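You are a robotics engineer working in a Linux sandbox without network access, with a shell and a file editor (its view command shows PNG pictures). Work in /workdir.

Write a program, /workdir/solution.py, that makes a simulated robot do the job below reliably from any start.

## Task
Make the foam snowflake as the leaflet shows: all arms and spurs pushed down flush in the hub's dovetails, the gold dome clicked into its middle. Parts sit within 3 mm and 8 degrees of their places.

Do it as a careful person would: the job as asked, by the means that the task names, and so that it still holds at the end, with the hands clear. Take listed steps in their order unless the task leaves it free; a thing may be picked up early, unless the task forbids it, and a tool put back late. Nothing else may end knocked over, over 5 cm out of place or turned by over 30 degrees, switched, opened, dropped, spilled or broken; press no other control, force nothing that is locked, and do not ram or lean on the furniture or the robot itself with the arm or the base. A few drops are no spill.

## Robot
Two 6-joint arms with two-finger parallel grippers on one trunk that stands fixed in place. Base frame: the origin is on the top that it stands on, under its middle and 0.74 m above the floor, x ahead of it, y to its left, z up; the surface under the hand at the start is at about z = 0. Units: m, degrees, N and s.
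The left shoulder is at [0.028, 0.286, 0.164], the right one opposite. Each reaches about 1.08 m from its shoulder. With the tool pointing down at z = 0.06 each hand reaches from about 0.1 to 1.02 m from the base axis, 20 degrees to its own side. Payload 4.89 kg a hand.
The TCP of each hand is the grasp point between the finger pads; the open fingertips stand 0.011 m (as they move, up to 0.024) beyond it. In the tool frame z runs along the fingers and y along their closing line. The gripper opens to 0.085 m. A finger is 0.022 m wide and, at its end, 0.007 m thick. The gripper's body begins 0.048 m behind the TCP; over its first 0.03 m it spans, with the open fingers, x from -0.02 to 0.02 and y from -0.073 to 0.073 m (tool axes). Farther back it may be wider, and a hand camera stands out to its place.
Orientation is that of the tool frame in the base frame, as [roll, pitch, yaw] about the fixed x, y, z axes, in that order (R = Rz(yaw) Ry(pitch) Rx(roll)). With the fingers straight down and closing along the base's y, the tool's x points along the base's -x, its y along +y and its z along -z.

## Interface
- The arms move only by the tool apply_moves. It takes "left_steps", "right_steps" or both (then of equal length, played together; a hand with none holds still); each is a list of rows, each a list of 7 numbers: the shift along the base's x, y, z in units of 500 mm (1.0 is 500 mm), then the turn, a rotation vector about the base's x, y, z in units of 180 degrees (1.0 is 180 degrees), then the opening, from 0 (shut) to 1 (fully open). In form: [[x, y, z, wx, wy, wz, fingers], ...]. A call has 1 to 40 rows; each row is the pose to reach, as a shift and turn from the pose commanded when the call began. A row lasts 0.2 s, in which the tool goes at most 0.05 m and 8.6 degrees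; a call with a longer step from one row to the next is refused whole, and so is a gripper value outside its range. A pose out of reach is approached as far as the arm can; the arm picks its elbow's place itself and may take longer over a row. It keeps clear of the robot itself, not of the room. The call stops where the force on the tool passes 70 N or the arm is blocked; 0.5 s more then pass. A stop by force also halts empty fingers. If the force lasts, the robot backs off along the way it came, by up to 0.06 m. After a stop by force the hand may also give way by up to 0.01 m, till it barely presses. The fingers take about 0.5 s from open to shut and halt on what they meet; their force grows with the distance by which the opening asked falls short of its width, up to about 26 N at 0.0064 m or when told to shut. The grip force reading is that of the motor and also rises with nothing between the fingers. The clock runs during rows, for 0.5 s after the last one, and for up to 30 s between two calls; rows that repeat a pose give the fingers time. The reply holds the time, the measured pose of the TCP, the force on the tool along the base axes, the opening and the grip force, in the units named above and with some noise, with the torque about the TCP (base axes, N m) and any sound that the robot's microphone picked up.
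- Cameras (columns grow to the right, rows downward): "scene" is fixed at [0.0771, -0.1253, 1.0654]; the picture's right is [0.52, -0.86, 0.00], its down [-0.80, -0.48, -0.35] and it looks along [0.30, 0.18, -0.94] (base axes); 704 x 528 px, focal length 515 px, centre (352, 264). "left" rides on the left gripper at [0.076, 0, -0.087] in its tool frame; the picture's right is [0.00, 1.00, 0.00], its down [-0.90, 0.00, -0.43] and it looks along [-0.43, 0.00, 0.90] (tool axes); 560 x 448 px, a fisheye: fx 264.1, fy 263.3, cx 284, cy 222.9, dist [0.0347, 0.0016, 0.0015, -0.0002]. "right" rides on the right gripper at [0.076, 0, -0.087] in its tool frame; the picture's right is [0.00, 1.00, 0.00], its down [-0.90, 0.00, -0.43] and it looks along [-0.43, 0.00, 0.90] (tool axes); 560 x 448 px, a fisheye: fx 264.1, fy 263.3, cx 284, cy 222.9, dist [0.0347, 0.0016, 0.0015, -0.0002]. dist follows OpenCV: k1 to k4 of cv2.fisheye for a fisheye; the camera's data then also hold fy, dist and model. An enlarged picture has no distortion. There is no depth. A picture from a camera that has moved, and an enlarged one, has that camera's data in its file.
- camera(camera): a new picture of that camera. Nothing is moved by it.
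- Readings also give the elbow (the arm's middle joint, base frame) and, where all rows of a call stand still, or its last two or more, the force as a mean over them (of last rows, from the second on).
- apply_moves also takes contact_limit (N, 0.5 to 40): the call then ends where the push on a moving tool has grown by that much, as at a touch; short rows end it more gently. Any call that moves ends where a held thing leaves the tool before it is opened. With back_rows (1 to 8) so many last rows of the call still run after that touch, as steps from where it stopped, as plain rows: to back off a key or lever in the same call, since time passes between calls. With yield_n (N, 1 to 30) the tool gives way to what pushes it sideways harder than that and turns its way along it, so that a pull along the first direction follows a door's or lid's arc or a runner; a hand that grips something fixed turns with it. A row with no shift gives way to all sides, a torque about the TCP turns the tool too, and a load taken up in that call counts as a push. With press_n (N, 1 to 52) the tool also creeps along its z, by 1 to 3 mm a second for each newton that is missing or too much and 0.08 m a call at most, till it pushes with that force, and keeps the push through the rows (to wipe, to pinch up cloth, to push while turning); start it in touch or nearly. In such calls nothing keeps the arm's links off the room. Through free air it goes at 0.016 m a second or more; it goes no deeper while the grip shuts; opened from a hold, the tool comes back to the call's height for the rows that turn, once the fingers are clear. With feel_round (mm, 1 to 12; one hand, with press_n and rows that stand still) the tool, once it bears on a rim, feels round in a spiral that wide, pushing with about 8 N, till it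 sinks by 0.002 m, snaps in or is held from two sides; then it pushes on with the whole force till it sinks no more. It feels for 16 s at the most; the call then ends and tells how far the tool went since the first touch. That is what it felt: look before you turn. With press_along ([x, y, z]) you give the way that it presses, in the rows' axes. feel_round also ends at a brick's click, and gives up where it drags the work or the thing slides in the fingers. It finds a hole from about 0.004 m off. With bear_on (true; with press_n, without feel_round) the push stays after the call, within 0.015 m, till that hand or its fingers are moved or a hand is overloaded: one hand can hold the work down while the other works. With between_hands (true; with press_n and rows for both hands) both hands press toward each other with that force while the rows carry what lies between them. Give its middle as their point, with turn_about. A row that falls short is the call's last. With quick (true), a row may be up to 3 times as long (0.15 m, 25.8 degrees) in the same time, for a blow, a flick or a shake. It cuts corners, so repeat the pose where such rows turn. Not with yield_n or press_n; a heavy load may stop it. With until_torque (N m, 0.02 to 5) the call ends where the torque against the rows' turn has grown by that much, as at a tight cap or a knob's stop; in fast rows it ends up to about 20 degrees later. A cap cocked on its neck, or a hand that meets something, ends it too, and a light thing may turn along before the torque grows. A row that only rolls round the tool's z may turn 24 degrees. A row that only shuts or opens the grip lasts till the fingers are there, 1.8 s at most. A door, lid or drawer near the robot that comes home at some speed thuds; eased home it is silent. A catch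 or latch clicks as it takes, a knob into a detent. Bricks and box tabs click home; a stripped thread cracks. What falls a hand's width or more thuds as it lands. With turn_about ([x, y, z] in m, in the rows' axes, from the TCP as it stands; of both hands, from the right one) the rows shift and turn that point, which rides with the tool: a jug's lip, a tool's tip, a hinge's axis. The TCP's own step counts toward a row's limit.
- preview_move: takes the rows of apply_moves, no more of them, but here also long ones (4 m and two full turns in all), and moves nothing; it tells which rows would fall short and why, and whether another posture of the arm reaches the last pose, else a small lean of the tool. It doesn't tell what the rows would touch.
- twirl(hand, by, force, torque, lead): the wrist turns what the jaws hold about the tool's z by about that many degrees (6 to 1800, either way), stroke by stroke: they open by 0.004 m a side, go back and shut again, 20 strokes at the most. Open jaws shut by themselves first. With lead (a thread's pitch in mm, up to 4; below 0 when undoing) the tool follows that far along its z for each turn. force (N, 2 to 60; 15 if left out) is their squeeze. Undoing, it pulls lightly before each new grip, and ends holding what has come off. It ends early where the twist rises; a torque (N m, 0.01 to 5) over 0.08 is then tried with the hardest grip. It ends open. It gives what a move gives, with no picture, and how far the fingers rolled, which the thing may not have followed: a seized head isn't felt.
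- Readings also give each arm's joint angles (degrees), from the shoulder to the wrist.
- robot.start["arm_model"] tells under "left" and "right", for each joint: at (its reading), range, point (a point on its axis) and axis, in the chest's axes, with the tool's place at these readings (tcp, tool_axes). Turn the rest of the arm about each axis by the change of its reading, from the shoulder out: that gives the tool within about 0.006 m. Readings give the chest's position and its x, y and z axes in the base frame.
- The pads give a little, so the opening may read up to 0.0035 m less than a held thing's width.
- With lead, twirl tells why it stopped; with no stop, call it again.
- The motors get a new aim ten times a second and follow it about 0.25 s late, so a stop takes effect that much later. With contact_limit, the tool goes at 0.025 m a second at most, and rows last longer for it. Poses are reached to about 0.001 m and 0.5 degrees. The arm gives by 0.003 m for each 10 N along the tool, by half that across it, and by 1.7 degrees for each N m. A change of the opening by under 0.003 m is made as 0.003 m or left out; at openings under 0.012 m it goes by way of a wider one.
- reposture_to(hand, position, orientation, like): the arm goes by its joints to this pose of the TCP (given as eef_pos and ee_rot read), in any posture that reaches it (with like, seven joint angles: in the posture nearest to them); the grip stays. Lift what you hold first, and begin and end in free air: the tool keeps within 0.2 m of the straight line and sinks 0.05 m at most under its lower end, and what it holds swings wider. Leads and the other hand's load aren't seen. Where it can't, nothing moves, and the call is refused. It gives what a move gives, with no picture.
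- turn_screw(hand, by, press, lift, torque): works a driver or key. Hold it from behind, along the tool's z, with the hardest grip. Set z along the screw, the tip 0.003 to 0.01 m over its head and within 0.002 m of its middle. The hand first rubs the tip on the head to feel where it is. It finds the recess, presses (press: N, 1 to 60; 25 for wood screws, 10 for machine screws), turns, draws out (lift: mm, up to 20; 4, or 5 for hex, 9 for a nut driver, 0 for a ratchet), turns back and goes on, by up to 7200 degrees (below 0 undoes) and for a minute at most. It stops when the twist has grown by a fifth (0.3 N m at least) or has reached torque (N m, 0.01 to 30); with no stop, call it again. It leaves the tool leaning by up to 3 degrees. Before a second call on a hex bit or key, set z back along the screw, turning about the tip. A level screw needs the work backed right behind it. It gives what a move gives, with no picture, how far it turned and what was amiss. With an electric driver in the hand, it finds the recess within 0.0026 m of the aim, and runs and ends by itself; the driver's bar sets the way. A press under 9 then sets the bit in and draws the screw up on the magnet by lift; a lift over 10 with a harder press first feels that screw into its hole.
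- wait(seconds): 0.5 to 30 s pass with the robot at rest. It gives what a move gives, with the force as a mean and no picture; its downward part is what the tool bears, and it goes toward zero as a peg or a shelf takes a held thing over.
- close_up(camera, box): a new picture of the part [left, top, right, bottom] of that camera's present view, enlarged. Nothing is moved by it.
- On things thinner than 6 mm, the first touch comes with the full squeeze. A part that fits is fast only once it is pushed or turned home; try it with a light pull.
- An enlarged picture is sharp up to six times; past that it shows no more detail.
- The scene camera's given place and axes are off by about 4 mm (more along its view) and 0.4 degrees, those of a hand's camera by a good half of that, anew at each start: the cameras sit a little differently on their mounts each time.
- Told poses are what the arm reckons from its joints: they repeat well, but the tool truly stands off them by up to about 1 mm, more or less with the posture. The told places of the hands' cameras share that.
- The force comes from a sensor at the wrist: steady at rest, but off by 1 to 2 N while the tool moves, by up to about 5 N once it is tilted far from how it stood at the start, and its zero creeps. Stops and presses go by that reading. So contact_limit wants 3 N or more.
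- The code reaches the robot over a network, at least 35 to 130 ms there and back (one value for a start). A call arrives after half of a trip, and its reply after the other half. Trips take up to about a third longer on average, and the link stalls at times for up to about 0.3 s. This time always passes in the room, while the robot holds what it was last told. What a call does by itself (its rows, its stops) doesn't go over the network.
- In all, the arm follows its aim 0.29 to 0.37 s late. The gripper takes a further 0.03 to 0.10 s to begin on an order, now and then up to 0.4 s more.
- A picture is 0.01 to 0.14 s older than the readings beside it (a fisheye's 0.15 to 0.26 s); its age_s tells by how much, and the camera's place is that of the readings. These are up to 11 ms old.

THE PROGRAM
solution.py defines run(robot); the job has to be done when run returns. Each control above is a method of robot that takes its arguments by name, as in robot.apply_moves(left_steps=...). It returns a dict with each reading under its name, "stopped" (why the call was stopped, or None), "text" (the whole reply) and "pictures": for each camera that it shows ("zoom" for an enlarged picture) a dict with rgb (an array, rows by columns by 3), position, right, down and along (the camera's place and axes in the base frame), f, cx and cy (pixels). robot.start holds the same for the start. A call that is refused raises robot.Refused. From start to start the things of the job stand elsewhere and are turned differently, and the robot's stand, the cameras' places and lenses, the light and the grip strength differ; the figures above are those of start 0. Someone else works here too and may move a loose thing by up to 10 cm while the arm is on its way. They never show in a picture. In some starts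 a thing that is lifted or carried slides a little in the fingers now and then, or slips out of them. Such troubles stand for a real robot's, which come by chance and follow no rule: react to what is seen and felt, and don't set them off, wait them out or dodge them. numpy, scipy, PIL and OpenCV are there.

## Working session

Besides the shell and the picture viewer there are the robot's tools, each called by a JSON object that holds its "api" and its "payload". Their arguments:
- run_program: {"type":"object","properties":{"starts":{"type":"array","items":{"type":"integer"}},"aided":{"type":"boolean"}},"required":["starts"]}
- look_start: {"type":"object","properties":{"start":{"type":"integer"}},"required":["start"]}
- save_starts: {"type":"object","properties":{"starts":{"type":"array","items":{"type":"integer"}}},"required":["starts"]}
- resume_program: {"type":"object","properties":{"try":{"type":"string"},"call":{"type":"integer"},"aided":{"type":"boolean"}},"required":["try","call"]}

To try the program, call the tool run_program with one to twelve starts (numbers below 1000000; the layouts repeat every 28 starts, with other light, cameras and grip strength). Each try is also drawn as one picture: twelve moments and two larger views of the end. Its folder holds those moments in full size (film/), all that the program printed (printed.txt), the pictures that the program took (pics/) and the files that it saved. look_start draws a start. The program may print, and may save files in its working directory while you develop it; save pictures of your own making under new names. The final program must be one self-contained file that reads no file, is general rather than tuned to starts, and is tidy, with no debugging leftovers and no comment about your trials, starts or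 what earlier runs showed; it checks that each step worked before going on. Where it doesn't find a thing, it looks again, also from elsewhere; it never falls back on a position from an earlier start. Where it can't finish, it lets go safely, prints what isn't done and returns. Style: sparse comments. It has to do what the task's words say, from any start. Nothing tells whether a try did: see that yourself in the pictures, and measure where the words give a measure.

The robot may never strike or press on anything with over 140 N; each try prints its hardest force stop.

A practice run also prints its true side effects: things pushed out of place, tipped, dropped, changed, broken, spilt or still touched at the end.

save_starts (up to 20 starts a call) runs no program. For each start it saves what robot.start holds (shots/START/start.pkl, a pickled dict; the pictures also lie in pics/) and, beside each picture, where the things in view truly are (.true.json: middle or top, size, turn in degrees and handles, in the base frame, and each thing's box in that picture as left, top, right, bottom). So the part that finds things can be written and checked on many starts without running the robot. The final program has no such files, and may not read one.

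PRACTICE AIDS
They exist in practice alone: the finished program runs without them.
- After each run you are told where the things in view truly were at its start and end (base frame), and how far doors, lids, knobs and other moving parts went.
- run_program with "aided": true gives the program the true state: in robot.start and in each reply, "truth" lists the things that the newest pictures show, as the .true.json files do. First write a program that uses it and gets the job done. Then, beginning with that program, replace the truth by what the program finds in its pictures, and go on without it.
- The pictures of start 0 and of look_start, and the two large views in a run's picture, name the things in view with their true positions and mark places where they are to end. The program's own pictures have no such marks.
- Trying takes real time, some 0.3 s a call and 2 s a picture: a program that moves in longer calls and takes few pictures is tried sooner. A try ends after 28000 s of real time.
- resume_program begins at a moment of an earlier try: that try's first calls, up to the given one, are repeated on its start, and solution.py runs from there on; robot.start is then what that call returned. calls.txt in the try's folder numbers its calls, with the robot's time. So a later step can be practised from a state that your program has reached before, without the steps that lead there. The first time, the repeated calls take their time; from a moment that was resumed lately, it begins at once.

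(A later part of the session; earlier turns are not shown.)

```bash
cd /workdir && wc -l src/*.py dev/*.py solution.py && cat src/a_geom.py src/b_view.py
```

```text
   275 src/a_geom.py
   228 src/b_view.py
   200 src/c_hand.py
   104 src/d_world.py
   217 src/e_plan.py
   506 src/f_job.py
    47 dev/base.py
    10 dev/build.py
    34 dev/dbg.py
    52 dev/e10.py
    11 dev/e11.py
    11 dev/e13.py
    42 dev/exp.py
    10 dev/ids.py
    23 dev/lib.py
    13 dev/mont.py
    22 dev/rect.py
     6 dev/sub.py
    20 dev/sum.py
     9 dev/t1.py
    30 dev/t10.py
    12 dev/t11.py
    10 dev/t12.py
    16 dev/t13.py
    25 dev/t2.py
    66 dev/t3.py
    12 dev/t4.py
     9 dev/t5.py
    14 dev/t6.py
    42 dev/t7.py
    10 dev/t8.py
     9 dev/t9.py
    19 dev/x_reach.py
  1565 solution.py
  3679 total
"""Assembles the foam snowflake: spurs, then arms, then the dome, guided by the hand cameras."""
import copy
import functools
import itertools
from dataclasses import dataclass, field

import cv2
import numpy as np
from scipy.spatial.transform import Rotation

MM = 0.001
THICK = 20 * MM
BOARD = 12 * MM
HUB_RIM = 55.5 * MM
FLAKE_RADIUS = 142 * MM
FULL_OPENING = 85 * MM


# ---------------------------------------------------------------- poses (4x4 matrices)

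def pose(rot=None, pos=(0, 0, 0)):
    m = np.eye(4)
    if rot is not None:
        m[:3, :3] = rot
    m[:3, 3] = pos
    return m


def shift(x=0.0, y=0.0, z=0.0):
    return pose(None, (x, y, z))


def turn(axis, degrees):
    return pose(Rotation.from_euler(axis, degrees, degrees=True).as_matrix())


def twist(v):
    return pose(Rotation.from_rotvec(v[3:]).as_matrix(), v[:3])


def untwist(m):
    return np.r_[m[:3, 3], Rotation.from_matrix(m[:3, :3]).as_rotvec()]


def inv(m):
    return pose(m[:3, :3].T, -m[:3, :3].T @ m[:3, 3])


def apply(m, pts):
    return np.asarray(pts) @ m[:3, :3].T + m[:3, 3]


def unit(v):
    return v / (np.linalg.norm(v, axis=-1, keepdims=True) + 1e-12)


def heading(m):
    return np.degrees(np.arctan2(m[1, 0], m[0, 0]))


def tilt(m):
    return np.degrees(np.arccos(np.clip(m[2, 2], -1, 1)))


def level(x, y, z, yaw):
    return shift(x, y, z) @ turn("z", yaw)


def moved_to(m, point):
    return pose(m[:3, :3], point)


def backed(tool, distance):
    return tool @ shift(z=-distance)


def gap_between(a, b):
    """Distance (m) and angle (degrees) between two poses."""
    d = untwist(inv(a) @ b)
    return np.linalg.norm(d[:3]), np.degrees(np.linalg.norm(d[3:]))


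def spread(shift_mm, turn_deg):
    """Standard deviations of a pose along and about its own axes."""
    return np.r_[np.broadcast_to(shift_mm, 3) * MM, np.radians(np.broadcast_to(turn_deg, 3))]


# ---------------------------------------------------------------- shapes

class Box:
    """A box between two corners (mm), with points on its surface."""

    def __init__(self, a, b, spacing=20):
        self.lo, self.hi = np.minimum(a, b) * MM, np.maximum(a, b) * MM
        counts = np.ceil(np.abs(np.subtract(a, b)) / spacing).astype(int) + 1
        grid = np.stack(np.meshgrid(*map(np.linspace, self.lo, self.hi, counts)), -1).reshape(-1, 3)
        self.hull = grid[self.distance(grid) > -1e-9]

    def distance(self, pts):
        return np.maximum(self.lo - pts, pts - self.hi).max(-1)


class Prism:
    """A flat part: an outline (mm) extruded about z = 0. `cap` is the outline of its faces where bevelled."""
    CELL = 0.2 * MM
    BEVEL = 1.5 * MM

    def __init__(self, outline, cap=None, hole=None):
        self.half = THICK / 2
        self.scale = np.ones(3)
        self.slope = 0.0 if cap is None else MM / self.BEVEL
        self.outline = np.array(outline, float) * MM
        rings = [(self.outline, self.outline if cap is None else np.array(cap, float) * MM)]
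        if hole is not None:
            rings.append((np.array(hole, float)[::-1] * MM,) * 2)
        self.lo = np.r_[self.outline.min(0), -self.half]
        self.hi = np.r_[self.outline.max(0), self.half]
        self.middle = (self.lo + self.hi) / 2
        self._make_field([ring for ring, _ in rings])
        self._make_edges(rings)
        self.hull = np.r_[[[*p, z] for p in self.outline for z in self.lo[2:] * [1, -1]], self.points[::4]]

    def _make_field(self, rings):
        self.origin = self.lo[:2] - 30 * MM
        size = np.ceil((self.hi[:2] + 30 * MM - self.origin) / self.CELL).astype(int)
        mask = np.zeros(size[::-1], np.uint8)
        cv2.fillPoly(mask, [np.round((r - self.origin) / self.CELL * 16).astype(np.int32) for r in rings], 1, shift=4)
        inner = cv2.distanceTransform(mask, cv2.DIST_L2, 5)
        self.field = (cv2.distanceTransform(1 - mask, cv2.DIST_L2, 5) - np.maximum(inner - 1, 0)) * self.CELL

    def _make_edges(self, rings):
        rows = []

        def add(a, b, face1, face2):
            length = np.linalg.norm(b - a)
            if length > 1.5 * MM:
                count = max(1, int((length - MM) / (1.3 * MM)))
                for s in 0.5 * MM + (np.arange(count) + 0.5) / count * (length - MM):
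                    rows.append([a + (b - a) * s / length, (b - a) / length, face1, face2])

        for ring, cap in rings:
            along = unit(np.roll(ring, -1, 0) - ring)
            side = np.c_[along[:, 1], -along[:, 0], np.zeros(len(ring))]
            inset = np.linalg.norm(cap - ring, axis=1) > 0
            for i in range(len(ring)):
                j = (i + 1) % len(ring)
                for up in (-1, 1):
                    top, face = np.array([0, 0, up]), side[i]
                    if inset[i] and inset[j]:
                        face = unit(side[i] * self.BEVEL + top * (side[i, :2] @ (ring[i] - cap[i])))
                        z = up * (self.half - self.BEVEL)
                        add(np.r_[ring[i], z], np.r_[ring[j], z], face, side[i])
                    add(np.r_[cap[i], up * self.half], np.r_[cap[j], up * self.half], top, face)
                z = self.half - self.BEVEL * inset[i]
                add(np.r_[ring[i], -z], np.r_[ring[i], z], side[i], side[i - 1])
        self.points, self.tangents, self.face1, self.face2 = np.array(rows, float).transpose(1, 0, 2)

    def distance(self, pts):
        """Signed distance from the surface, valid up to 30 mm."""
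        pts = pts / self.scale
        cell = np.rint((pts[..., :2] - self.origin) / self.CELL).astype(int)
        flat = self.field[np.clip(cell[..., 1], 0, self.field.shape[0] - 1),
                          np.clip(cell[..., 0], 0, self.field.shape[1] - 1)]
        over = np.abs(pts[..., 2]) - self.half
        return np.maximum(flat + self.slope * (pts[..., 0] < 0) * np.clip(over + self.BEVEL, 0, self.BEVEL), over)

    def edges(self, eye, faint=False):
        """Edge points and tangents that face a camera at `eye`; the bevels' creases count as faint."""
        sight = unit(eye - self.points)
        one, two = (sight * self.face1).sum(1), (sight * self.face2).sum(1)
        low, sharp = np.minimum(one, two), (self.face1 * self.face2).sum(1) < (0.85 if faint else 0.3)
        keep = (np.maximum(one, two) > 0.03) & ((low < 0) | (sharp & (low > 0.03)))
        return self.points[keep], self.tangents[keep]

    def squashed(self, ratio):
        """The same part, narrowed by a grip."""
        other = copy.copy(self)
        other.scale = np.array([1, ratio, 1])
        other.points, other.tangents = self.points * other.scale, unit(self.tangents * other.scale)
        other.face1, other.face2 = unit(self.face1 / other.scale), unit(self.face2 / other.scale)
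        return other


class Dome:
    """The centre dome, with its origin where the peg meets the body."""
    RADIUS, SKIRT, CAP, PEG_RADIUS, PEG = np.array([21.5, 9.7, 12.3, 8.5, 10]) * MM

    def __init__(self):
        rise = np.radians(np.linspace(0, 88, 30))
        body = [(self.RADIUS, 0), *zip(self.RADIUS * np.cos(rise), self.SKIRT + self.CAP * np.sin(rise))]
        peg = [(self.PEG_RADIUS, 0), (self.PEG_RADIUS, MM - self.PEG), (self.PEG_RADIUS - MM, -self.PEG)]
        around = np.radians(np.arange(0, 360, 3))
        self.clouds = [np.array([[r * np.cos(a), r * np.sin(a), z] for r, z in profile for a in around])
                       for profile in (body, peg)]
        self.hull = np.concatenate(self.clouds)[::7]
        self.lo, self.hi = self.hull.min(0), self.hull.max(0)
        self.middle = np.array([0, 0, 8 * MM])

    def distance(self, pts):
        r, z = np.linalg.norm(pts[..., :2], axis=-1), pts[..., 2]
        body = np.maximum(np.hypot(r, np.maximum(z - self.SKIRT, 0) * self.RADIUS / self.CAP) - self.RADIUS, -z)
        return np.minimum(body, np.maximum(r - self.PEG_RADIUS, np.abs(z) - self.PEG))

    def edges(self, eye, faint=False):
        """Points and tangents of the outline seen from `eye`."""
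        sight = unit(self.middle - eye)
        across = np.linalg.svd(sight[None])[2][1:]
        points, tangents = [], []
        for cloud in self.clouds:
            flat = (cloud - eye) @ across.T / ((cloud - eye) @ sight)[:, None]
            ring = cloud[cv2.convexHull(np.float32(flat * 1000), returnPoints=False)[:, 0]]
            for a, b in zip(ring, np.roll(ring, -1, 0)):
                count = max(1, int(np.linalg.norm(np.cross(b - a, sight)) / MM))
                points += [a + (b - a) * (i + 0.5) / count for i in range(count)]
                tangents += [unit(b - a)] * count
        return np.array(points), np.array(tangents)


def hides(shape, at, pts, eye):
    """Which of the points does the shape, at pose `at`, hide from the eye?"""
    back = inv(at)
    start = apply(back, pts)
    ray = unit(apply(back, eye) - start) + 1e-9
    a, b = (shape.lo - start) / ray, (shape.hi - start) / ray
    near, far = np.maximum(np.minimum(a, b).max(1), 0.5 * MM), np.maximum(a, b).min(1)
    hit = far > near
    steps = near[hit, None] + (far - near)[hit, None] * np.linspace(0.02, 0.98, 20)
    hit[hit] = (shape.distance(start[hit, None] + ray[hit, None] * steps[..., None]) < -0.1 * MM).any(1)
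    return hit


def distances(pts, obstacles):
    """Each point's distance from the nearest of the (shape, pose) pairs."""
    return np.min([shape.distance(apply(inv(at), pts)) for shape, at in obstacles], axis=0)


def from_segment(pts, a, b):
    share = np.clip((pts - a) @ (b - a) / ((b - a) @ (b - a)), 0, 1)
    return np.linalg.norm(pts - a - share[:, None] * (b - a), axis=1)


def mirrored(half):
    """A counter-clockwise outline from its upper half, given from tail to tip."""
    return [(x, -y) for x, y in half] + list(half[-2::-1])


def dovetailed(end, neck, body):
    """A part whose bevelled tail has these half widths at its end and its neck."""
    return Prism(mirrored([(-14, end), (0, neck)] + body),
                 mirrored([(-13, end - 1.03 - (end - neck) / 14), (0, neck - 1.03)] + body))


def twig(root, centre):
    """A round-ended branch of an arm's outline."""
    arc = np.radians(52 + np.linspace(90, -90, 7))
    return [root[0], *(centre + 4.5 * np.c_[np.cos(arc), np.sin(arc)]).tolist(), root[1]]


def hub_shape():
    outline = []
    for k in range(12):
        floor, mouth = (9.39, 6.2) if k % 2 else (5.86, 3.85)
        tooth = [(55.5, -mouth), (41.55, -floor), (41.55, floor), (55.5, mouth), (55.5, 55.5 * np.tan(np.pi / 12))]
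        outline += list(np.array(tooth) @ turn("z", 30 * k)[:2, :2].T)
    return Prism(outline, hole=[10.29 * turn("z", 60 * k)[:2, 0] for k in range(6)])


# Arms and spurs have their origin between the shoulders and x towards the tip.
SHAPES = {
    "hub": hub_shape(),
    "dome": Dome(),
    "spur": dovetailed(5.5, 3.45, [(0, 6), (12, 8), (24, 8), (40, 0)]),
    "arm": dovetailed(9, 5.8, [(0, 9), *twig([(34.35, 8.07), (45.55, 7.77)], (50.75, 22.35)),
                               *twig([(57.8, 7.44), (69, 7.14)], (69.3, 15.2)), (74, 7), (86, 0)]),
}


# ---------------------------------------------------------------- pictures and model fitting

class View:
    """A picture with its camera; `mount` corrects the camera's told pose."""

    def __init__(self, pic, mount=np.eye(4), blockers=()):
        self.pic = pic
        self.rgb = np.ascontiguousarray(pic["rgb"][..., :3])
        self.size = np.array(self.rgb.shape[1::-1])
        axes = Rotation.from_matrix(np.column_stack([pic["right"], pic["down"], pic["along"]])).as_matrix()
        self.at = pose(axes, pic["position"]) @ mount
        self.eye = self.at[:3, 3]
        self.focal = np.array([pic["f"], pic.get("fy", pic["f"])])
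        self.centre = np.array([pic["cx"], pic["cy"]]) - 0.5
        self.fisheye = pic.get("model") == "fisheye"
        self.blockers = list(blockers)
        self._smooth = {}

    def project(self, pts):
        p = (np.asarray(pts) - self.eye) @ self.at[:3, :3]
        if not self.fisheye:
            return p[..., :2] / np.maximum(p[..., 2:], 1e-3) * self.focal + self.centre
        r = np.linalg.norm(p[..., :2], axis=-1, keepdims=True) + 1e-12
        angle = np.arctan2(r, p[..., 2:])
        bent = angle * np.polyval([*self.pic["dist"][::-1], 1], angle ** 2)
        return p[..., :2] / r * bent * self.focal + self.centre

    def inside(self, uv, margin=3):
        framed = ((uv >= margin) & (uv <= self.size - 1 - margin)).all(-1)
        return framed & (np.linalg.norm((uv - self.centre) / self.focal, axis=-1) < 1.08)

    def pixels_per_m(self, point):
        return self.focal[0] / np.linalg.norm(point - self.eye)

    def smooth(self, sigma):
        if sigma not in self._smooth:
            self._smooth[sigma] = cv2.GaussianBlur(self.rgb.astype(np.float32), (0, 0), sigma)
        return self._smooth[sigma]

    def sample(self, uv, sigma=0.8):
        uv = np.asarray(uv, np.float32)
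        return cv2.remap(self.smooth(sigma), uv[..., 0], uv[..., 1], cv2.INTER_LINEAR, borderMode=cv2.BORDER_REPLICATE)

    def visible_edges(self, shape, at, others=(), every=1, faint=False):
        pts, tangents = (a[::every] for a in shape.edges(apply(inv(at), self.eye), faint))
        world = apply(at, pts)
        keep = self.inside(self.project(world))
        for other in [(shape, at), *others, *self.blockers]:
            keep[keep] = ~hides(*other, world[keep], self.eye)
        return pts[keep], tangents[keep]

    def project_edges(self, at, pts, tangents):
        uv = self.project(apply(at, pts))
        return uv, unit(self.project(apply(at, pts + tangents * 0.2 * MM)) - uv)

    def find_edges(self, at, pts, tangents, reach):
        """Looks across each model edge for colour steps: pixels, normals, and each step's offset and strength."""
        uv, along = self.project_edges(at, pts, tangents)
        normal = np.c_[-along[:, 1], along[:, 0]]
        step = max(1.0, reach / 12)
        offsets = np.arange(-np.ceil(reach / step) - 2, np.ceil(reach / step) + 3) * step
        line = uv[:, None] + normal[:, None] * offsets[:, None]
        sigma = 0.8 if step < 1.5 else 1.6
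        rails = [self.sample(line + along[:, None] * side * 2 * step, sigma) for side in (-1, 0, 1)]
        profile = sum(rails) / 3
        slope = np.linalg.norm(profile[:, 2:] - profile[:, :-2], axis=2)
        across = np.linalg.norm(rails[2] - rails[0], axis=2)[:, 2:-2] / 2
        gain = 130 / (profile[:, 2:-2].mean(2) + 40)
        before, peak, after = slope[:, :-2], slope[:, 1:-1], slope[:, 2:]
        strength = np.where((peak > before) & (peak >= after) & (across < 0.6 * peak), peak, 0)
        fine = 0.5 * (after - before) / np.maximum(2 * peak - before - after, 1e-6)
        return uv, normal, offsets[2:-2] + np.clip(fine, -0.5, 0.5) * step, np.clip((strength - 3) * gain / 26, 0, 1)


def match_edges(offset, weight, expected, width):
    """For each edge point the best colour step near its expected offset, with a robust weight."""
    merit = weight / (1 + ((offset - expected[:, None]) / width) ** 2) ** 2
    best = merit.argmax(1)
    rows = np.arange(len(best))
    return offset[rows, best], merit[rows, best]


def fit(view, shape, at, reaches, prior=None, others=()):
    """Moves a shape until its edges meet the picture's. `reaches` are search distances in mm, coarse to fine,
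    `prior` is a pose with its spread. Returns the pose and the share of its edges that were found."""
    anchor, sigma = prior or (at, spread(30, 40))
    scale = view.pixels_per_m(apply(at, shape.middle))
    for reach in reaches:
        pts, tangents = view.visible_edges(shape, at, others, 2 if reach > 1 else 1, faint=reach < 2)
        if len(pts) < 15:
            return at, 0.0
        reach = max(reach * MM * scale, 2.5)
        uv, normal, offset, weight = view.find_edges(at, pts, tangents, reach)

        def moved(m):
            return ((view.project(apply(m, pts)) - uv) * normal).sum(1)

        jac = np.column_stack([moved(at @ twist(d)) for d in np.eye(6) * 1e-5]) / 1e-5
        for width in reach * np.array([1, 0.7, 0.5, 0.35, 0.35]):
            now = moved(at)
            found, merit = match_edges(offset, weight, now, width)
            w = merit / (0.5 * width + 1) ** 2
            lhs = jac.T @ (jac * w[:, None]) + np.diag(sigma ** -2.0)
            rhs = jac.T @ (w * (found - now)) - untwist(inv(anchor) @ at) / sigma ** 2
            at = at @ twist(np.linalg.solve(lhs, rhs))
    return at, support(view, shape, at, others)


def support(view, shape, at, others=()):
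    """The share of a shape's visible edges that the picture shows."""
    pts, tangents = view.visible_edges(shape, at, others)
    if len(pts) < 20:
        return 0.0
    _, _, offset, weight = view.find_edges(at, pts, tangents, 3)
    return float((np.minimum(weight * 4, 1) * (np.abs(offset) < 1.3)).max(1).mean())


# ---------------------------------------------------------------- finding things

# The logarithm of blue over red.
BLUENESS = {"spur": (0.33, 2), "arm": (-0.25, 0.3), "dome": (-9, -0.85)}


def edge_bins(view, shape, at, scale, every):
    """A shape's edge points in the picture shrunk by `scale`, and which of eight directions they run in."""
    uv, along = view.project_edges(at, *view.visible_edges(shape, at, every=every))
    return np.int32((uv + 0.5) * scale), np.rint(np.arctan2(along[:, 1], along[:, 0]) * 8 / np.pi).astype(int) % 8


def edge_maps(view, scale, known):
    """Edge strength for each direction, without the edges of known things."""
    small = cv2.resize(view.rgb, None, fx=scale, fy=scale, interpolation=cv2.INTER_AREA)
    small = cv2.GaussianBlur(np.log(small.astype(np.float32) + 20), (0, 0), 0.7)
    gy, gx = np.gradient(small, axis=(0, 1))
    slopes = [np.linalg.norm(gy * np.cos(a) - gx * np.sin(a), axis=2) for a in np.arange(8) * np.pi / 8]
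    maps = [np.float32(np.clip((slopes[k] - 1.5 * slopes[k - 4] - 0.01) / 0.07, 0, 1)) for k in range(8)]
    for thing in known:
        for cell, k in zip(*edge_bins(view, *thing, scale, 1)):
            for near in (k - 1, k, k - 7):
                cv2.circle(maps[near], cell.tolist(), 2, 0, -1)
    return [cv2.GaussianBlur(cv2.dilate(m, None), (0, 0), 1) for m in maps]


def search(view, shape, guesses, reach, count, known=()):
    """Slides each guessed pose level by up to `reach` mm to where it meets most edges; returns the best ones."""
    middle = apply(guesses[0], shape.middle)
    per_mm = view.pixels_per_m(middle) * MM
    scale = min(1.0, 1 / per_mm)
    r = int(reach * per_mm * scale)
    maps = [np.pad(m, r) for m in edge_maps(view, scale, known)]
    found = []
    for at in guesses:
        cells, bins = edge_bins(view, shape, at, scale, 3)
        if len(cells) < 15:
            continue
        total = sum(maps[k][v:v + 2 * r + 1, u:u + 2 * r + 1] for k, (u, v) in zip(bins, cells))
        best = np.array(np.unravel_index(total.argmax(), total.shape))[::-1]
        probes = view.project(apply(at, shape.middle) + np.diag([MM, MM, 0]))
        slide = np.linalg.solve((probes[:2] - probes[2]).T, (best - r) / scale) * MM
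        found.append((total.max() / (len(cells) + 3), shift(*slide) @ at))
    return sorted(found, key=lambda item: -item[0])[:count]


class TopView:
    """A wide picture redrawn as seen from above, in log colours."""
    CELL = 1.5 * MM

    def __init__(self, view, known=()):
        span = np.arange(-0.36, 0.36, self.CELL)
        self.grid = np.stack(np.meshgrid(view.eye[0] + span, view.eye[1] + span, [28 * MM]), -1)[:, :, 0]
        uv = view.project(self.grid)
        self.colour = np.log(view.sample(uv) + 8)
        cover = np.zeros(view.rgb.shape[:2], np.uint8)
        for shape, at in [*known, *view.blockers]:
            cv2.fillConvexPoly(cover, cv2.convexHull(np.int32(view.project(apply(at, shape.hull)))), 1)
        cover = cv2.remap(cv2.dilate(cover, None, iterations=2), np.float32(uv), None, cv2.INTER_NEAREST)
        self.free = view.inside(uv) & (cover == 0)

    def disc(self, radius):
        return cv2.getStructuringElement(cv2.MORPH_ELLIPSE, (2 * int(radius / self.CELL) + 1,) * 2)

    def bright_discs(self, count=3):
        """Where something as large as the hub stands out white from a dark ground."""
        white = self.colour.min(2)
        inner, ring = np.float32(self.disc(38 * MM)), np.float32(self.disc(80 * MM))
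        cv2.circle(ring, (len(ring) // 2,) * 2, int(60 * MM / self.CELL), 0, -1)
        contrast = (cv2.filter2D(white, -1, inner / inner.sum()) - cv2.filter2D(white, -1, ring / ring.sum())) * self.free
        peaks = (contrast == cv2.dilate(contrast, self.disc(30 * MM))) & (contrast > 0.2)
        return self.grid[peaks][np.argsort(-contrast[peaks])[:count]]

    def blobs(self):
        """Patches with the colour and size of a part, as (kind, place)."""
        bright = cv2.morphologyEx(self.colour[..., 2], cv2.MORPH_TOPHAT, self.disc(24 * MM)) > 0.18
        blueness = self.colour[..., 2] - self.colour[..., 0]
        for kind, least, most in (("spur", 200, 3000), ("arm", 500, 8000), ("dome", 400, 3500)):
            low, high = BLUENESS[kind]
            mask = self.free & (blueness > low) & (blueness < high) & (bright | (kind == "dome"))
            count, labels = cv2.connectedComponents(cv2.morphologyEx(np.uint8(mask), cv2.MORPH_OPEN, np.ones((3, 3))))
            areas = np.bincount(labels.ravel()) * (self.CELL / MM) ** 2
            for label in range(1, count):
                if least < areas[label] < most:
                    yield kind, self.grid[labels == label].mean(0)


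def colour_fits(view, kind, at):
    """Has the picture this part's colour where the part would be?"""
    shape = SHAPES[kind]
    inner = apply(at, shape.middle + 0.6 * (shape.hull - shape.middle))
    inner = inner[shape.distance(apply(inv(at), inner)) < 0]
    for blocker in view.blockers:
        inner = inner[~hides(*blocker, inner, view.eye)]
    if len(inner) == 0:
        return False
    red, _, blue = np.log(view.sample(view.project(inner)[None])[0] + 8).T
    return BLUENESS[kind][0] < np.median(blue - red) < BLUENESS[kind][1]


def ways_to_lie(kind, spot, leaning):
    """Poses that a part with its middle at the spot may have: upright ones, or all others."""
    if kind == "dome":
        turns = itertools.product(range(0, 360, 30), (37, 90, 160), [0]) if leaning else [(0, 0, 0)]
    elif leaning:
        turns = itertools.product(range(0, 360, 15), (0, -22, 22), (0, -25, 25, 90))
    else:
        turns = itertools.product(range(0, 360, 10), [0], [0])
    return [shift(*spot) @ turn("ZYX", angles) @ shift(*-SHAPES[kind].middle) for angles in turns]
```

```bash
cd /workdir && cat src/c_hand.py src/d_world.py
```

```text
# ---------------------------------------------------------------- the arms

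class Setback(Exception):
    """A step did not work out, and the scene has to be looked at again."""


def fingertip(opening):
    """How far the fingertips stand beyond the TCP."""
    return (np.sqrt(57.15 ** 2 - (opening / MM / 2 - 5.5) ** 2) - 32.56) * MM


@functools.lru_cache(maxsize=None)
def finger_boxes(opening_mm):
    tip, face = fingertip(opening_mm * MM) / MM, opening_mm / 2
    return [Box((-width, side * face, tip - start), (width, side * (face + thickness), tip - end), spacing)
            for side in (-1, 1)
            for width, thickness, start, end, spacing in
            ((11, 7, 0, 37, 4), (7.5, 13, 7, 37, 4), (11, 19, 32, 48, 8), (14, 33, 46, 75, 11))]


PALM = Box((-20, -73, -56), (20, 73, -100))
HOUSING = [Box((-20, -73, -48), (20, 73, -100)), Box((-40, -40, -90), (40, 40, -185)), Box((-58, -25, -86), (103, 25, -135))]
HOUSING_POINTS = np.concatenate([box.hull for box in HOUSING])


@functools.lru_cache(maxsize=None)
def finger_points(opening_mm):
    return np.concatenate([box.hull for box in finger_boxes(opening_mm)])


class Hand:
    """One arm with its gripper and camera."""
    SHOULDER_HEIGHT, UPPER_ARM, FOREARM = 0.164, 0.425, 0.392
    WRIST_OFFSET, WRIST_LENGTH, TOOL_LENGTH = 0.134, 0.1, 0.242
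    ROLL_LIMIT = np.radians(164)

    def __init__(self, robot, name, readings):
        self.robot, self.name, self.readings = robot, name, readings
        self.side = 1 if name == "left" else -1
        self.base = np.array([0.06, 0.42 * self.side, 0])
        self.aim = self.at
        self.opening = FULL_OPENING
        self.mount = np.eye(4)
        self.calibrated = False
        self.load = None
        self.heard = ""
        self.wide = self.wide_from = None

    @property
    def at(self):
        rot = Rotation.from_euler("xyz", self.readings[self.name + "_ee_rot"], degrees=True)
        return pose(rot.as_matrix(), self.readings[self.name + "_eef_pos"])

    @property
    def gap(self):
        return self.readings[self.name + "_finger_gap"]

    @property
    def force(self):
        return np.array(self.readings[self.name + "_wrist_force"])

    def wrist_axes(self, wrist, along):
        """The axis of the arm's pitch joints, and that of the wrist's middle joint."""
        x, y, _ = wrist - self.base
        swing = np.arctan2(y, x) + self.side * np.arcsin(min(self.WRIST_OFFSET / np.hypot(x, y), 1))
        across = np.array([-np.sin(swing), np.cos(swing), 0])
        return across, unit(np.cross(along, across))

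    def posture(self, at):
        """A tool pose as the wrist's bearing and reach, the TCP's height, the tool's lean in x and y, and its roll."""
        out, along = at[:3, 0], at[:3, 2]
        wrist = at[:3, 3] - self.TOOL_LENGTH * along
        back = -self.wrist_axes(wrist, along)[1]
        x, y, _ = wrist - self.base
        return np.array([np.arctan2(y, x), np.hypot(x, y), at[2, 3], along[0], along[1],
                         np.arctan2(np.cross(back, out) @ along, back @ out)])

    def tool_pose(self, posture):
        bearing, reach, height, lean_x, lean_y, roll = posture
        along = np.array([lean_x, lean_y, -np.sqrt(1 - lean_x ** 2 - lean_y ** 2)])
        wrist = self.base + reach * np.array([np.cos(bearing), np.sin(bearing), 0])
        back = -self.wrist_axes(wrist, along)[1]
        out = back * np.cos(roll) + np.cross(along, back) * np.sin(roll)
        return pose(np.column_stack([out, np.cross(along, out), along]), [*(wrist + self.TOOL_LENGTH * along)[:2], height])

    def wrist_points(self, at):
        wrist = at[:3, 3] - self.TOOL_LENGTH * at[:3, 2]
        across, ahead = self.wrist_axes(wrist, at[:3, 2])
        knee = wrist - self.WRIST_LENGTH * ahead
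        return np.array([wrist, wrist + 0.03 * ahead, knee, knee + self.side * self.WRIST_OFFSET * across])

    def self_room(self, at, opening):
        """How far the wrist and the gripper keep from this arm's base, shoulder and upper arm."""
        wrist, _, knee, forearm_end = self.wrist_points(at)
        out = unit(forearm_end - knee)
        top = self.base + [0, 0, self.SHOULDER_HEIGHT]
        shoulder = top - self.WRIST_OFFSET * out
        span = np.linalg.norm(knee - shoulder)
        cos = np.clip((self.UPPER_ARM ** 2 + span ** 2 - self.FOREARM ** 2) / (2 * span * self.UPPER_ARM), -1, 1)
        upper_arm = cos * (knee - shoulder) + np.sqrt(1 - cos ** 2) * np.cross(knee - shoulder, self.side * out)
        capsules = [(top - [0, 0, 0.1], top + [0, 0, 0.02], 0.06), (shoulder - 0.024 * out, top, 0.06),
                    (shoulder, shoulder + self.UPPER_ARM * unit(upper_arm), 0.052)]
        thick = np.r_[np.linspace(forearm_end + 0.013 * out, knee - 0.1 * (wrist - knee), 6),
                      np.linspace(knee, wrist, 4), apply(at, np.linspace([0, 0, -0.26], [0, 0, -0.095], 6))]
        thin = apply(at, np.r_[finger_points(round(opening / MM))[::3], [[0.083, 0, -0.095]]])
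        return min(min(from_segment(thick, a, b).min() - 0.04, from_segment(thin, a, b).min()) - radius
                   for a, b, radius in capsules)

    def reaches(self, at, opening=30 * MM, margin=48 * MM):
        if at[2, 2] > -0.5:
            return False
        _, reach, _, _, _, roll = self.posture(at)
        from_other = np.linalg.norm((at[:3, 3] - self.base * [1, -1, 1])[:2])
        return (0.17 < reach < 0.85 and from_other > 0.3 and abs(roll) < self.ROLL_LIMIT
                and (reach > 0.42 or self.self_room(at, opening) > margin))

    def sweep(self, start, goal):
        """Poses from start to goal that keep away from the arm's base and from the end of its roll."""
        a, b = self.posture(start), self.posture(goal)
        count = max(gap_between(start, goal)[0] / 0.04, (np.linalg.norm((b - a)[3:]) + abs(b[0] - a[0])) / 0.14)
        return [self.tool_pose(p) for p in np.linspace(a, b, int(count) + 2)[1:-1]] + [goal]

    def offsets(self, path):
        """The poses as shifts and turns from the commanded one, in the units of the robot's rows."""
        here, spin, rows = self.aim, np.zeros(3), []
        for at in path:
            short = Rotation.from_matrix(at[:3, :3] @ here[:3, :3].T).as_rotvec() / np.pi
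            spin = min(short, short - 2 * unit(short), key=lambda v: np.linalg.norm(v - spin))
            rows.append(np.r_[(at[:3, 3] - here[:3, 3]) / 0.5, spin])
        return rows

    def steps(self, rows):
        return {self.name + "_steps": [[*map(float, row), float(self.opening / FULL_OPENING)] for row in rows]}

    def can_follow(self, path):
        path = path[::-1][::len(path) // 40 + 1][::-1]
        try:
            reply = self.robot.preview_move(**self.steps(self.offsets(path)))
        except self.robot.Refused as why:
            log("preview refused", why)  #D
            return False
        if "every row is in reach" not in reply["text"]: log("preview", self.name, reply["text"][:400])  #D
        return "every row is in reach" in reply["text"]

    def follow(self, path, opening=None, step=48 * MM, rest=1, limit=None):
        """Goes through the poses, until the push has grown by `limit`. Returns why it was stopped, or None."""
        if opening is not None:
            self.opening = opening
        rows = [np.zeros(6)]
        for end in self.offsets(path):
            change = end - rows[-1]
            count = max(np.linalg.norm(change[:3]) * 0.5 / step, np.linalg.norm(change[3:]) * 180 / 8.4)
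            rows += list(np.linspace(rows[-1], end, int(count) + 2)[1:])
        rows = rows[1:] + rows[-1:] * rest
        if len(rows) > 40 or max(np.linalg.norm(row[3:]) for row in rows) > 0.95:
            if len(path) == 1:
                path = [self.aim @ twist(untwist(inv(self.aim) @ path[0]) / 2), path[0]]
            half = len(path) // 2
            return self.follow(path[:half], None, step, 0, limit) or self.follow(path[half:], None, step, rest, limit)
        reply = self.robot.apply_moves(**self.steps(rows), **({"contact_limit": limit} if limit else {}))
        self.readings.update(reply)
        self.aim = self.at if reply["stopped"] or gap_between(self.at, path[-1])[0] > 8 * MM else path[-1]
        self.heard += " ".join(line for line in reply["text"].splitlines() if line.startswith("heard"))
        logmove(self, path[-1], reply)  #D
        return reply["stopped"]

    def go(self, path, opening=None, rest=1):
        """A move through free air, after which the commanded pose lies within half a motor step of the measured one."""
        stopped = self.follow(path, opening, rest=rest)
        at, half_step = self.at, spread(0.55, 0.5)
        lag = np.r_[self.aim[:3, 3] - at[:3, 3], untwist(self.aim @ inv(at))[3:]]
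        lag = twist(np.clip(lag, -half_step, half_step))
        self.aim = pose(lag[:3, :3] @ at[:3, :3], at[:3, 3] + lag[:3, 3])
        distance, angle = gap_between(at, path[-1])
        if stopped or distance > 15 * MM or angle > 5:
            raise Setback(stopped or "the arm fell short")

    def grip(self, opening):
        self.follow([self.aim], opening, rest=3)

    def view(self, pic):
        boxes = [*finger_boxes(max(round(self.gap / MM) - 2, 0)), PALM]
        keep(self, pic)  #D
        return View(pic, self.mount, [(box, self.at) for box in boxes])

    def picture(self):
        self.wide, self.wide_from = self.robot.camera(camera=self.name)["pictures"][self.name], self.at
        return self.view(self.wide)

    def close_up(self, points):
        """An enlarged picture that shows these points."""
        if self.wide is None:
            self.picture()
        wide = View(self.wide, self.mount)
        uv = wide.project(apply(self.wide_from @ inv(self.at), points))
        lo = np.clip(uv.min(0) - 8, 0, wide.size - 40)
        hi = np.clip(uv.max(0) + 8, lo + 40, wide.size)
        return self.view(self.robot.close_up(camera=self.name, box=[int(v) for v in (*lo, *hi)])["pictures"]["zoom"])


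# ---------------------------------------------------------------- what is where

FLIP = turn("y", 180)
DOME_SLOT = 12
SLOTS = {"spur": range(0, 12, 2), "arm": range(1, 12, 2), "dome": [DOME_SLOT]}

# The kit's fixed parts, from the point of the table under the hub.
TABLE = Box((-900, -1500, -50), (1500, 1500, 0), 1000)
KIT_BOARD = Box((-158, -410, 0), (362, 410, 12), 100)
DOME_HOLDER = Box((112, -222, 12), (156, -178, 22), 10)
LEAFLET, LEAFLET_AT = Box((0, -212, 0), (20, 212, 330)), shift(0.161, 0, BOARD) @ turn("y", 36)
WALL = Box((400, -1500, 0), (900, 1500, 1000), 1000)


def kind_of(slot):
    return next(kind for kind, slots in SLOTS.items() if slot in slots)


def in_hub(slot):
    """A seated part's pose in the hub's frame."""
    return shift(z=THICK / 2) if slot == DOME_SLOT else turn("z", 30 * slot) @ shift(HUB_RIM + 0.6 * MM)


@dataclass(eq=False)
class Part:
    kind: str
    at: np.ndarray
    moves: int = 0

    @property
    def shape(self):
        return SHAPES[self.kind]

    @property
    def middle(self):
        return apply(self.at, self.shape.middle)

    @property
    def on_side(self):
        return self.kind != "dome" and abs(self.at[2, 1]) > abs(self.at[2, 2])


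class World:
    def __init__(self):
        self.kit = self.hub = None
        self.seated = set()
        self.loose = []

    def seat(self, slot):
        return self.hub @ in_hub(slot)

    def free_slots(self, kind):
        return [slot for slot in SLOTS[kind] if slot not in self.seated]

    def next_kind(self):
        return next((kind for kind in SLOTS if self.free_slots(kind)), None)

    def leaflet(self):
        return [] if self.kit is None else [(LEAFLET, self.kit @ LEAFLET_AT)]

    def fixtures(self):
        kit = [] if self.kit is None else [(box, self.kit) for box in (KIT_BOARD, DOME_HOLDER, WALL)]
        return [(TABLE, np.eye(4)), *kit, *self.leaflet()]

    def placed(self, without=None):
        return [(SHAPES[kind_of(slot)], self.seat(slot)) for slot in self.seated if slot != without]

    def things(self, without=None):
        """The hub and all parts, apart from one loose part."""
        hub = [] if self.hub is None else [(SHAPES["hub"], self.hub)]
        return hub + self.placed() + [(part.shape, part.at) for part in self.loose if part is not without]

    def near(self, point, radius, without=None):
        return [(shape, at) for shape, at in self.things(without) if np.linalg.norm(at[:3, 3] - point) < radius + 0.09]

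    def room(self, hand, at, opening, without=None):
        """The least room round the hand at this pose, less what its bulkier parts should keep."""
        obstacles = self.fixtures() + self.near(at[:3, 3], 0.2, without)
        fingers = apply(at, finger_points(round(opening / MM)))
        return min(distances(fingers, obstacles).min(),
                   distances(fingers, self.leaflet() or obstacles).min() - 3 * MM,
                   distances(apply(at, HOUSING_POINTS), obstacles).min() - 7 * MM,
                   distances(hand.wrist_points(at), self.fixtures()).min() - 85 * MM)

    def over_board(self, pts, margin):
        local = apply(inv(self.kit), pts)[:, :2]
        return ((local > KIT_BOARD.lo[:2] + margin) & (local < KIT_BOARD.hi[:2] - margin)).all(1)

    def height_over_ground(self, shape, at):
        pts = apply(at, shape.hull)
        return (pts[:, 2] - BOARD * self.over_board(pts, 2 * MM)).min()

    def settled(self, kind, at, eye):
        """A seen pose, put face up and, if it lies level, moved along the line of sight onto the ground."""
        if kind != "dome" and (at[2, 1] if abs(at[2, 1]) > abs(at[2, 2]) else at[2, 2]) < 0:
            at = at @ turn("x", 180)
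        part = Part(kind, at)
        flat = level(*part.middle, heading(at)) @ turn("x", 90 * part.on_side) @ shift(*-part.shape.middle)
        height, sight = self.height_over_ground(part.shape, flat), part.middle - eye
        if gap_between(flat, at)[1] < (8 if part.on_side else 3) and abs(height) < (14 if kind == "dome" else 11) * MM:
            return shift(*(-sight * height / sight[2])) @ flat
        return at
```

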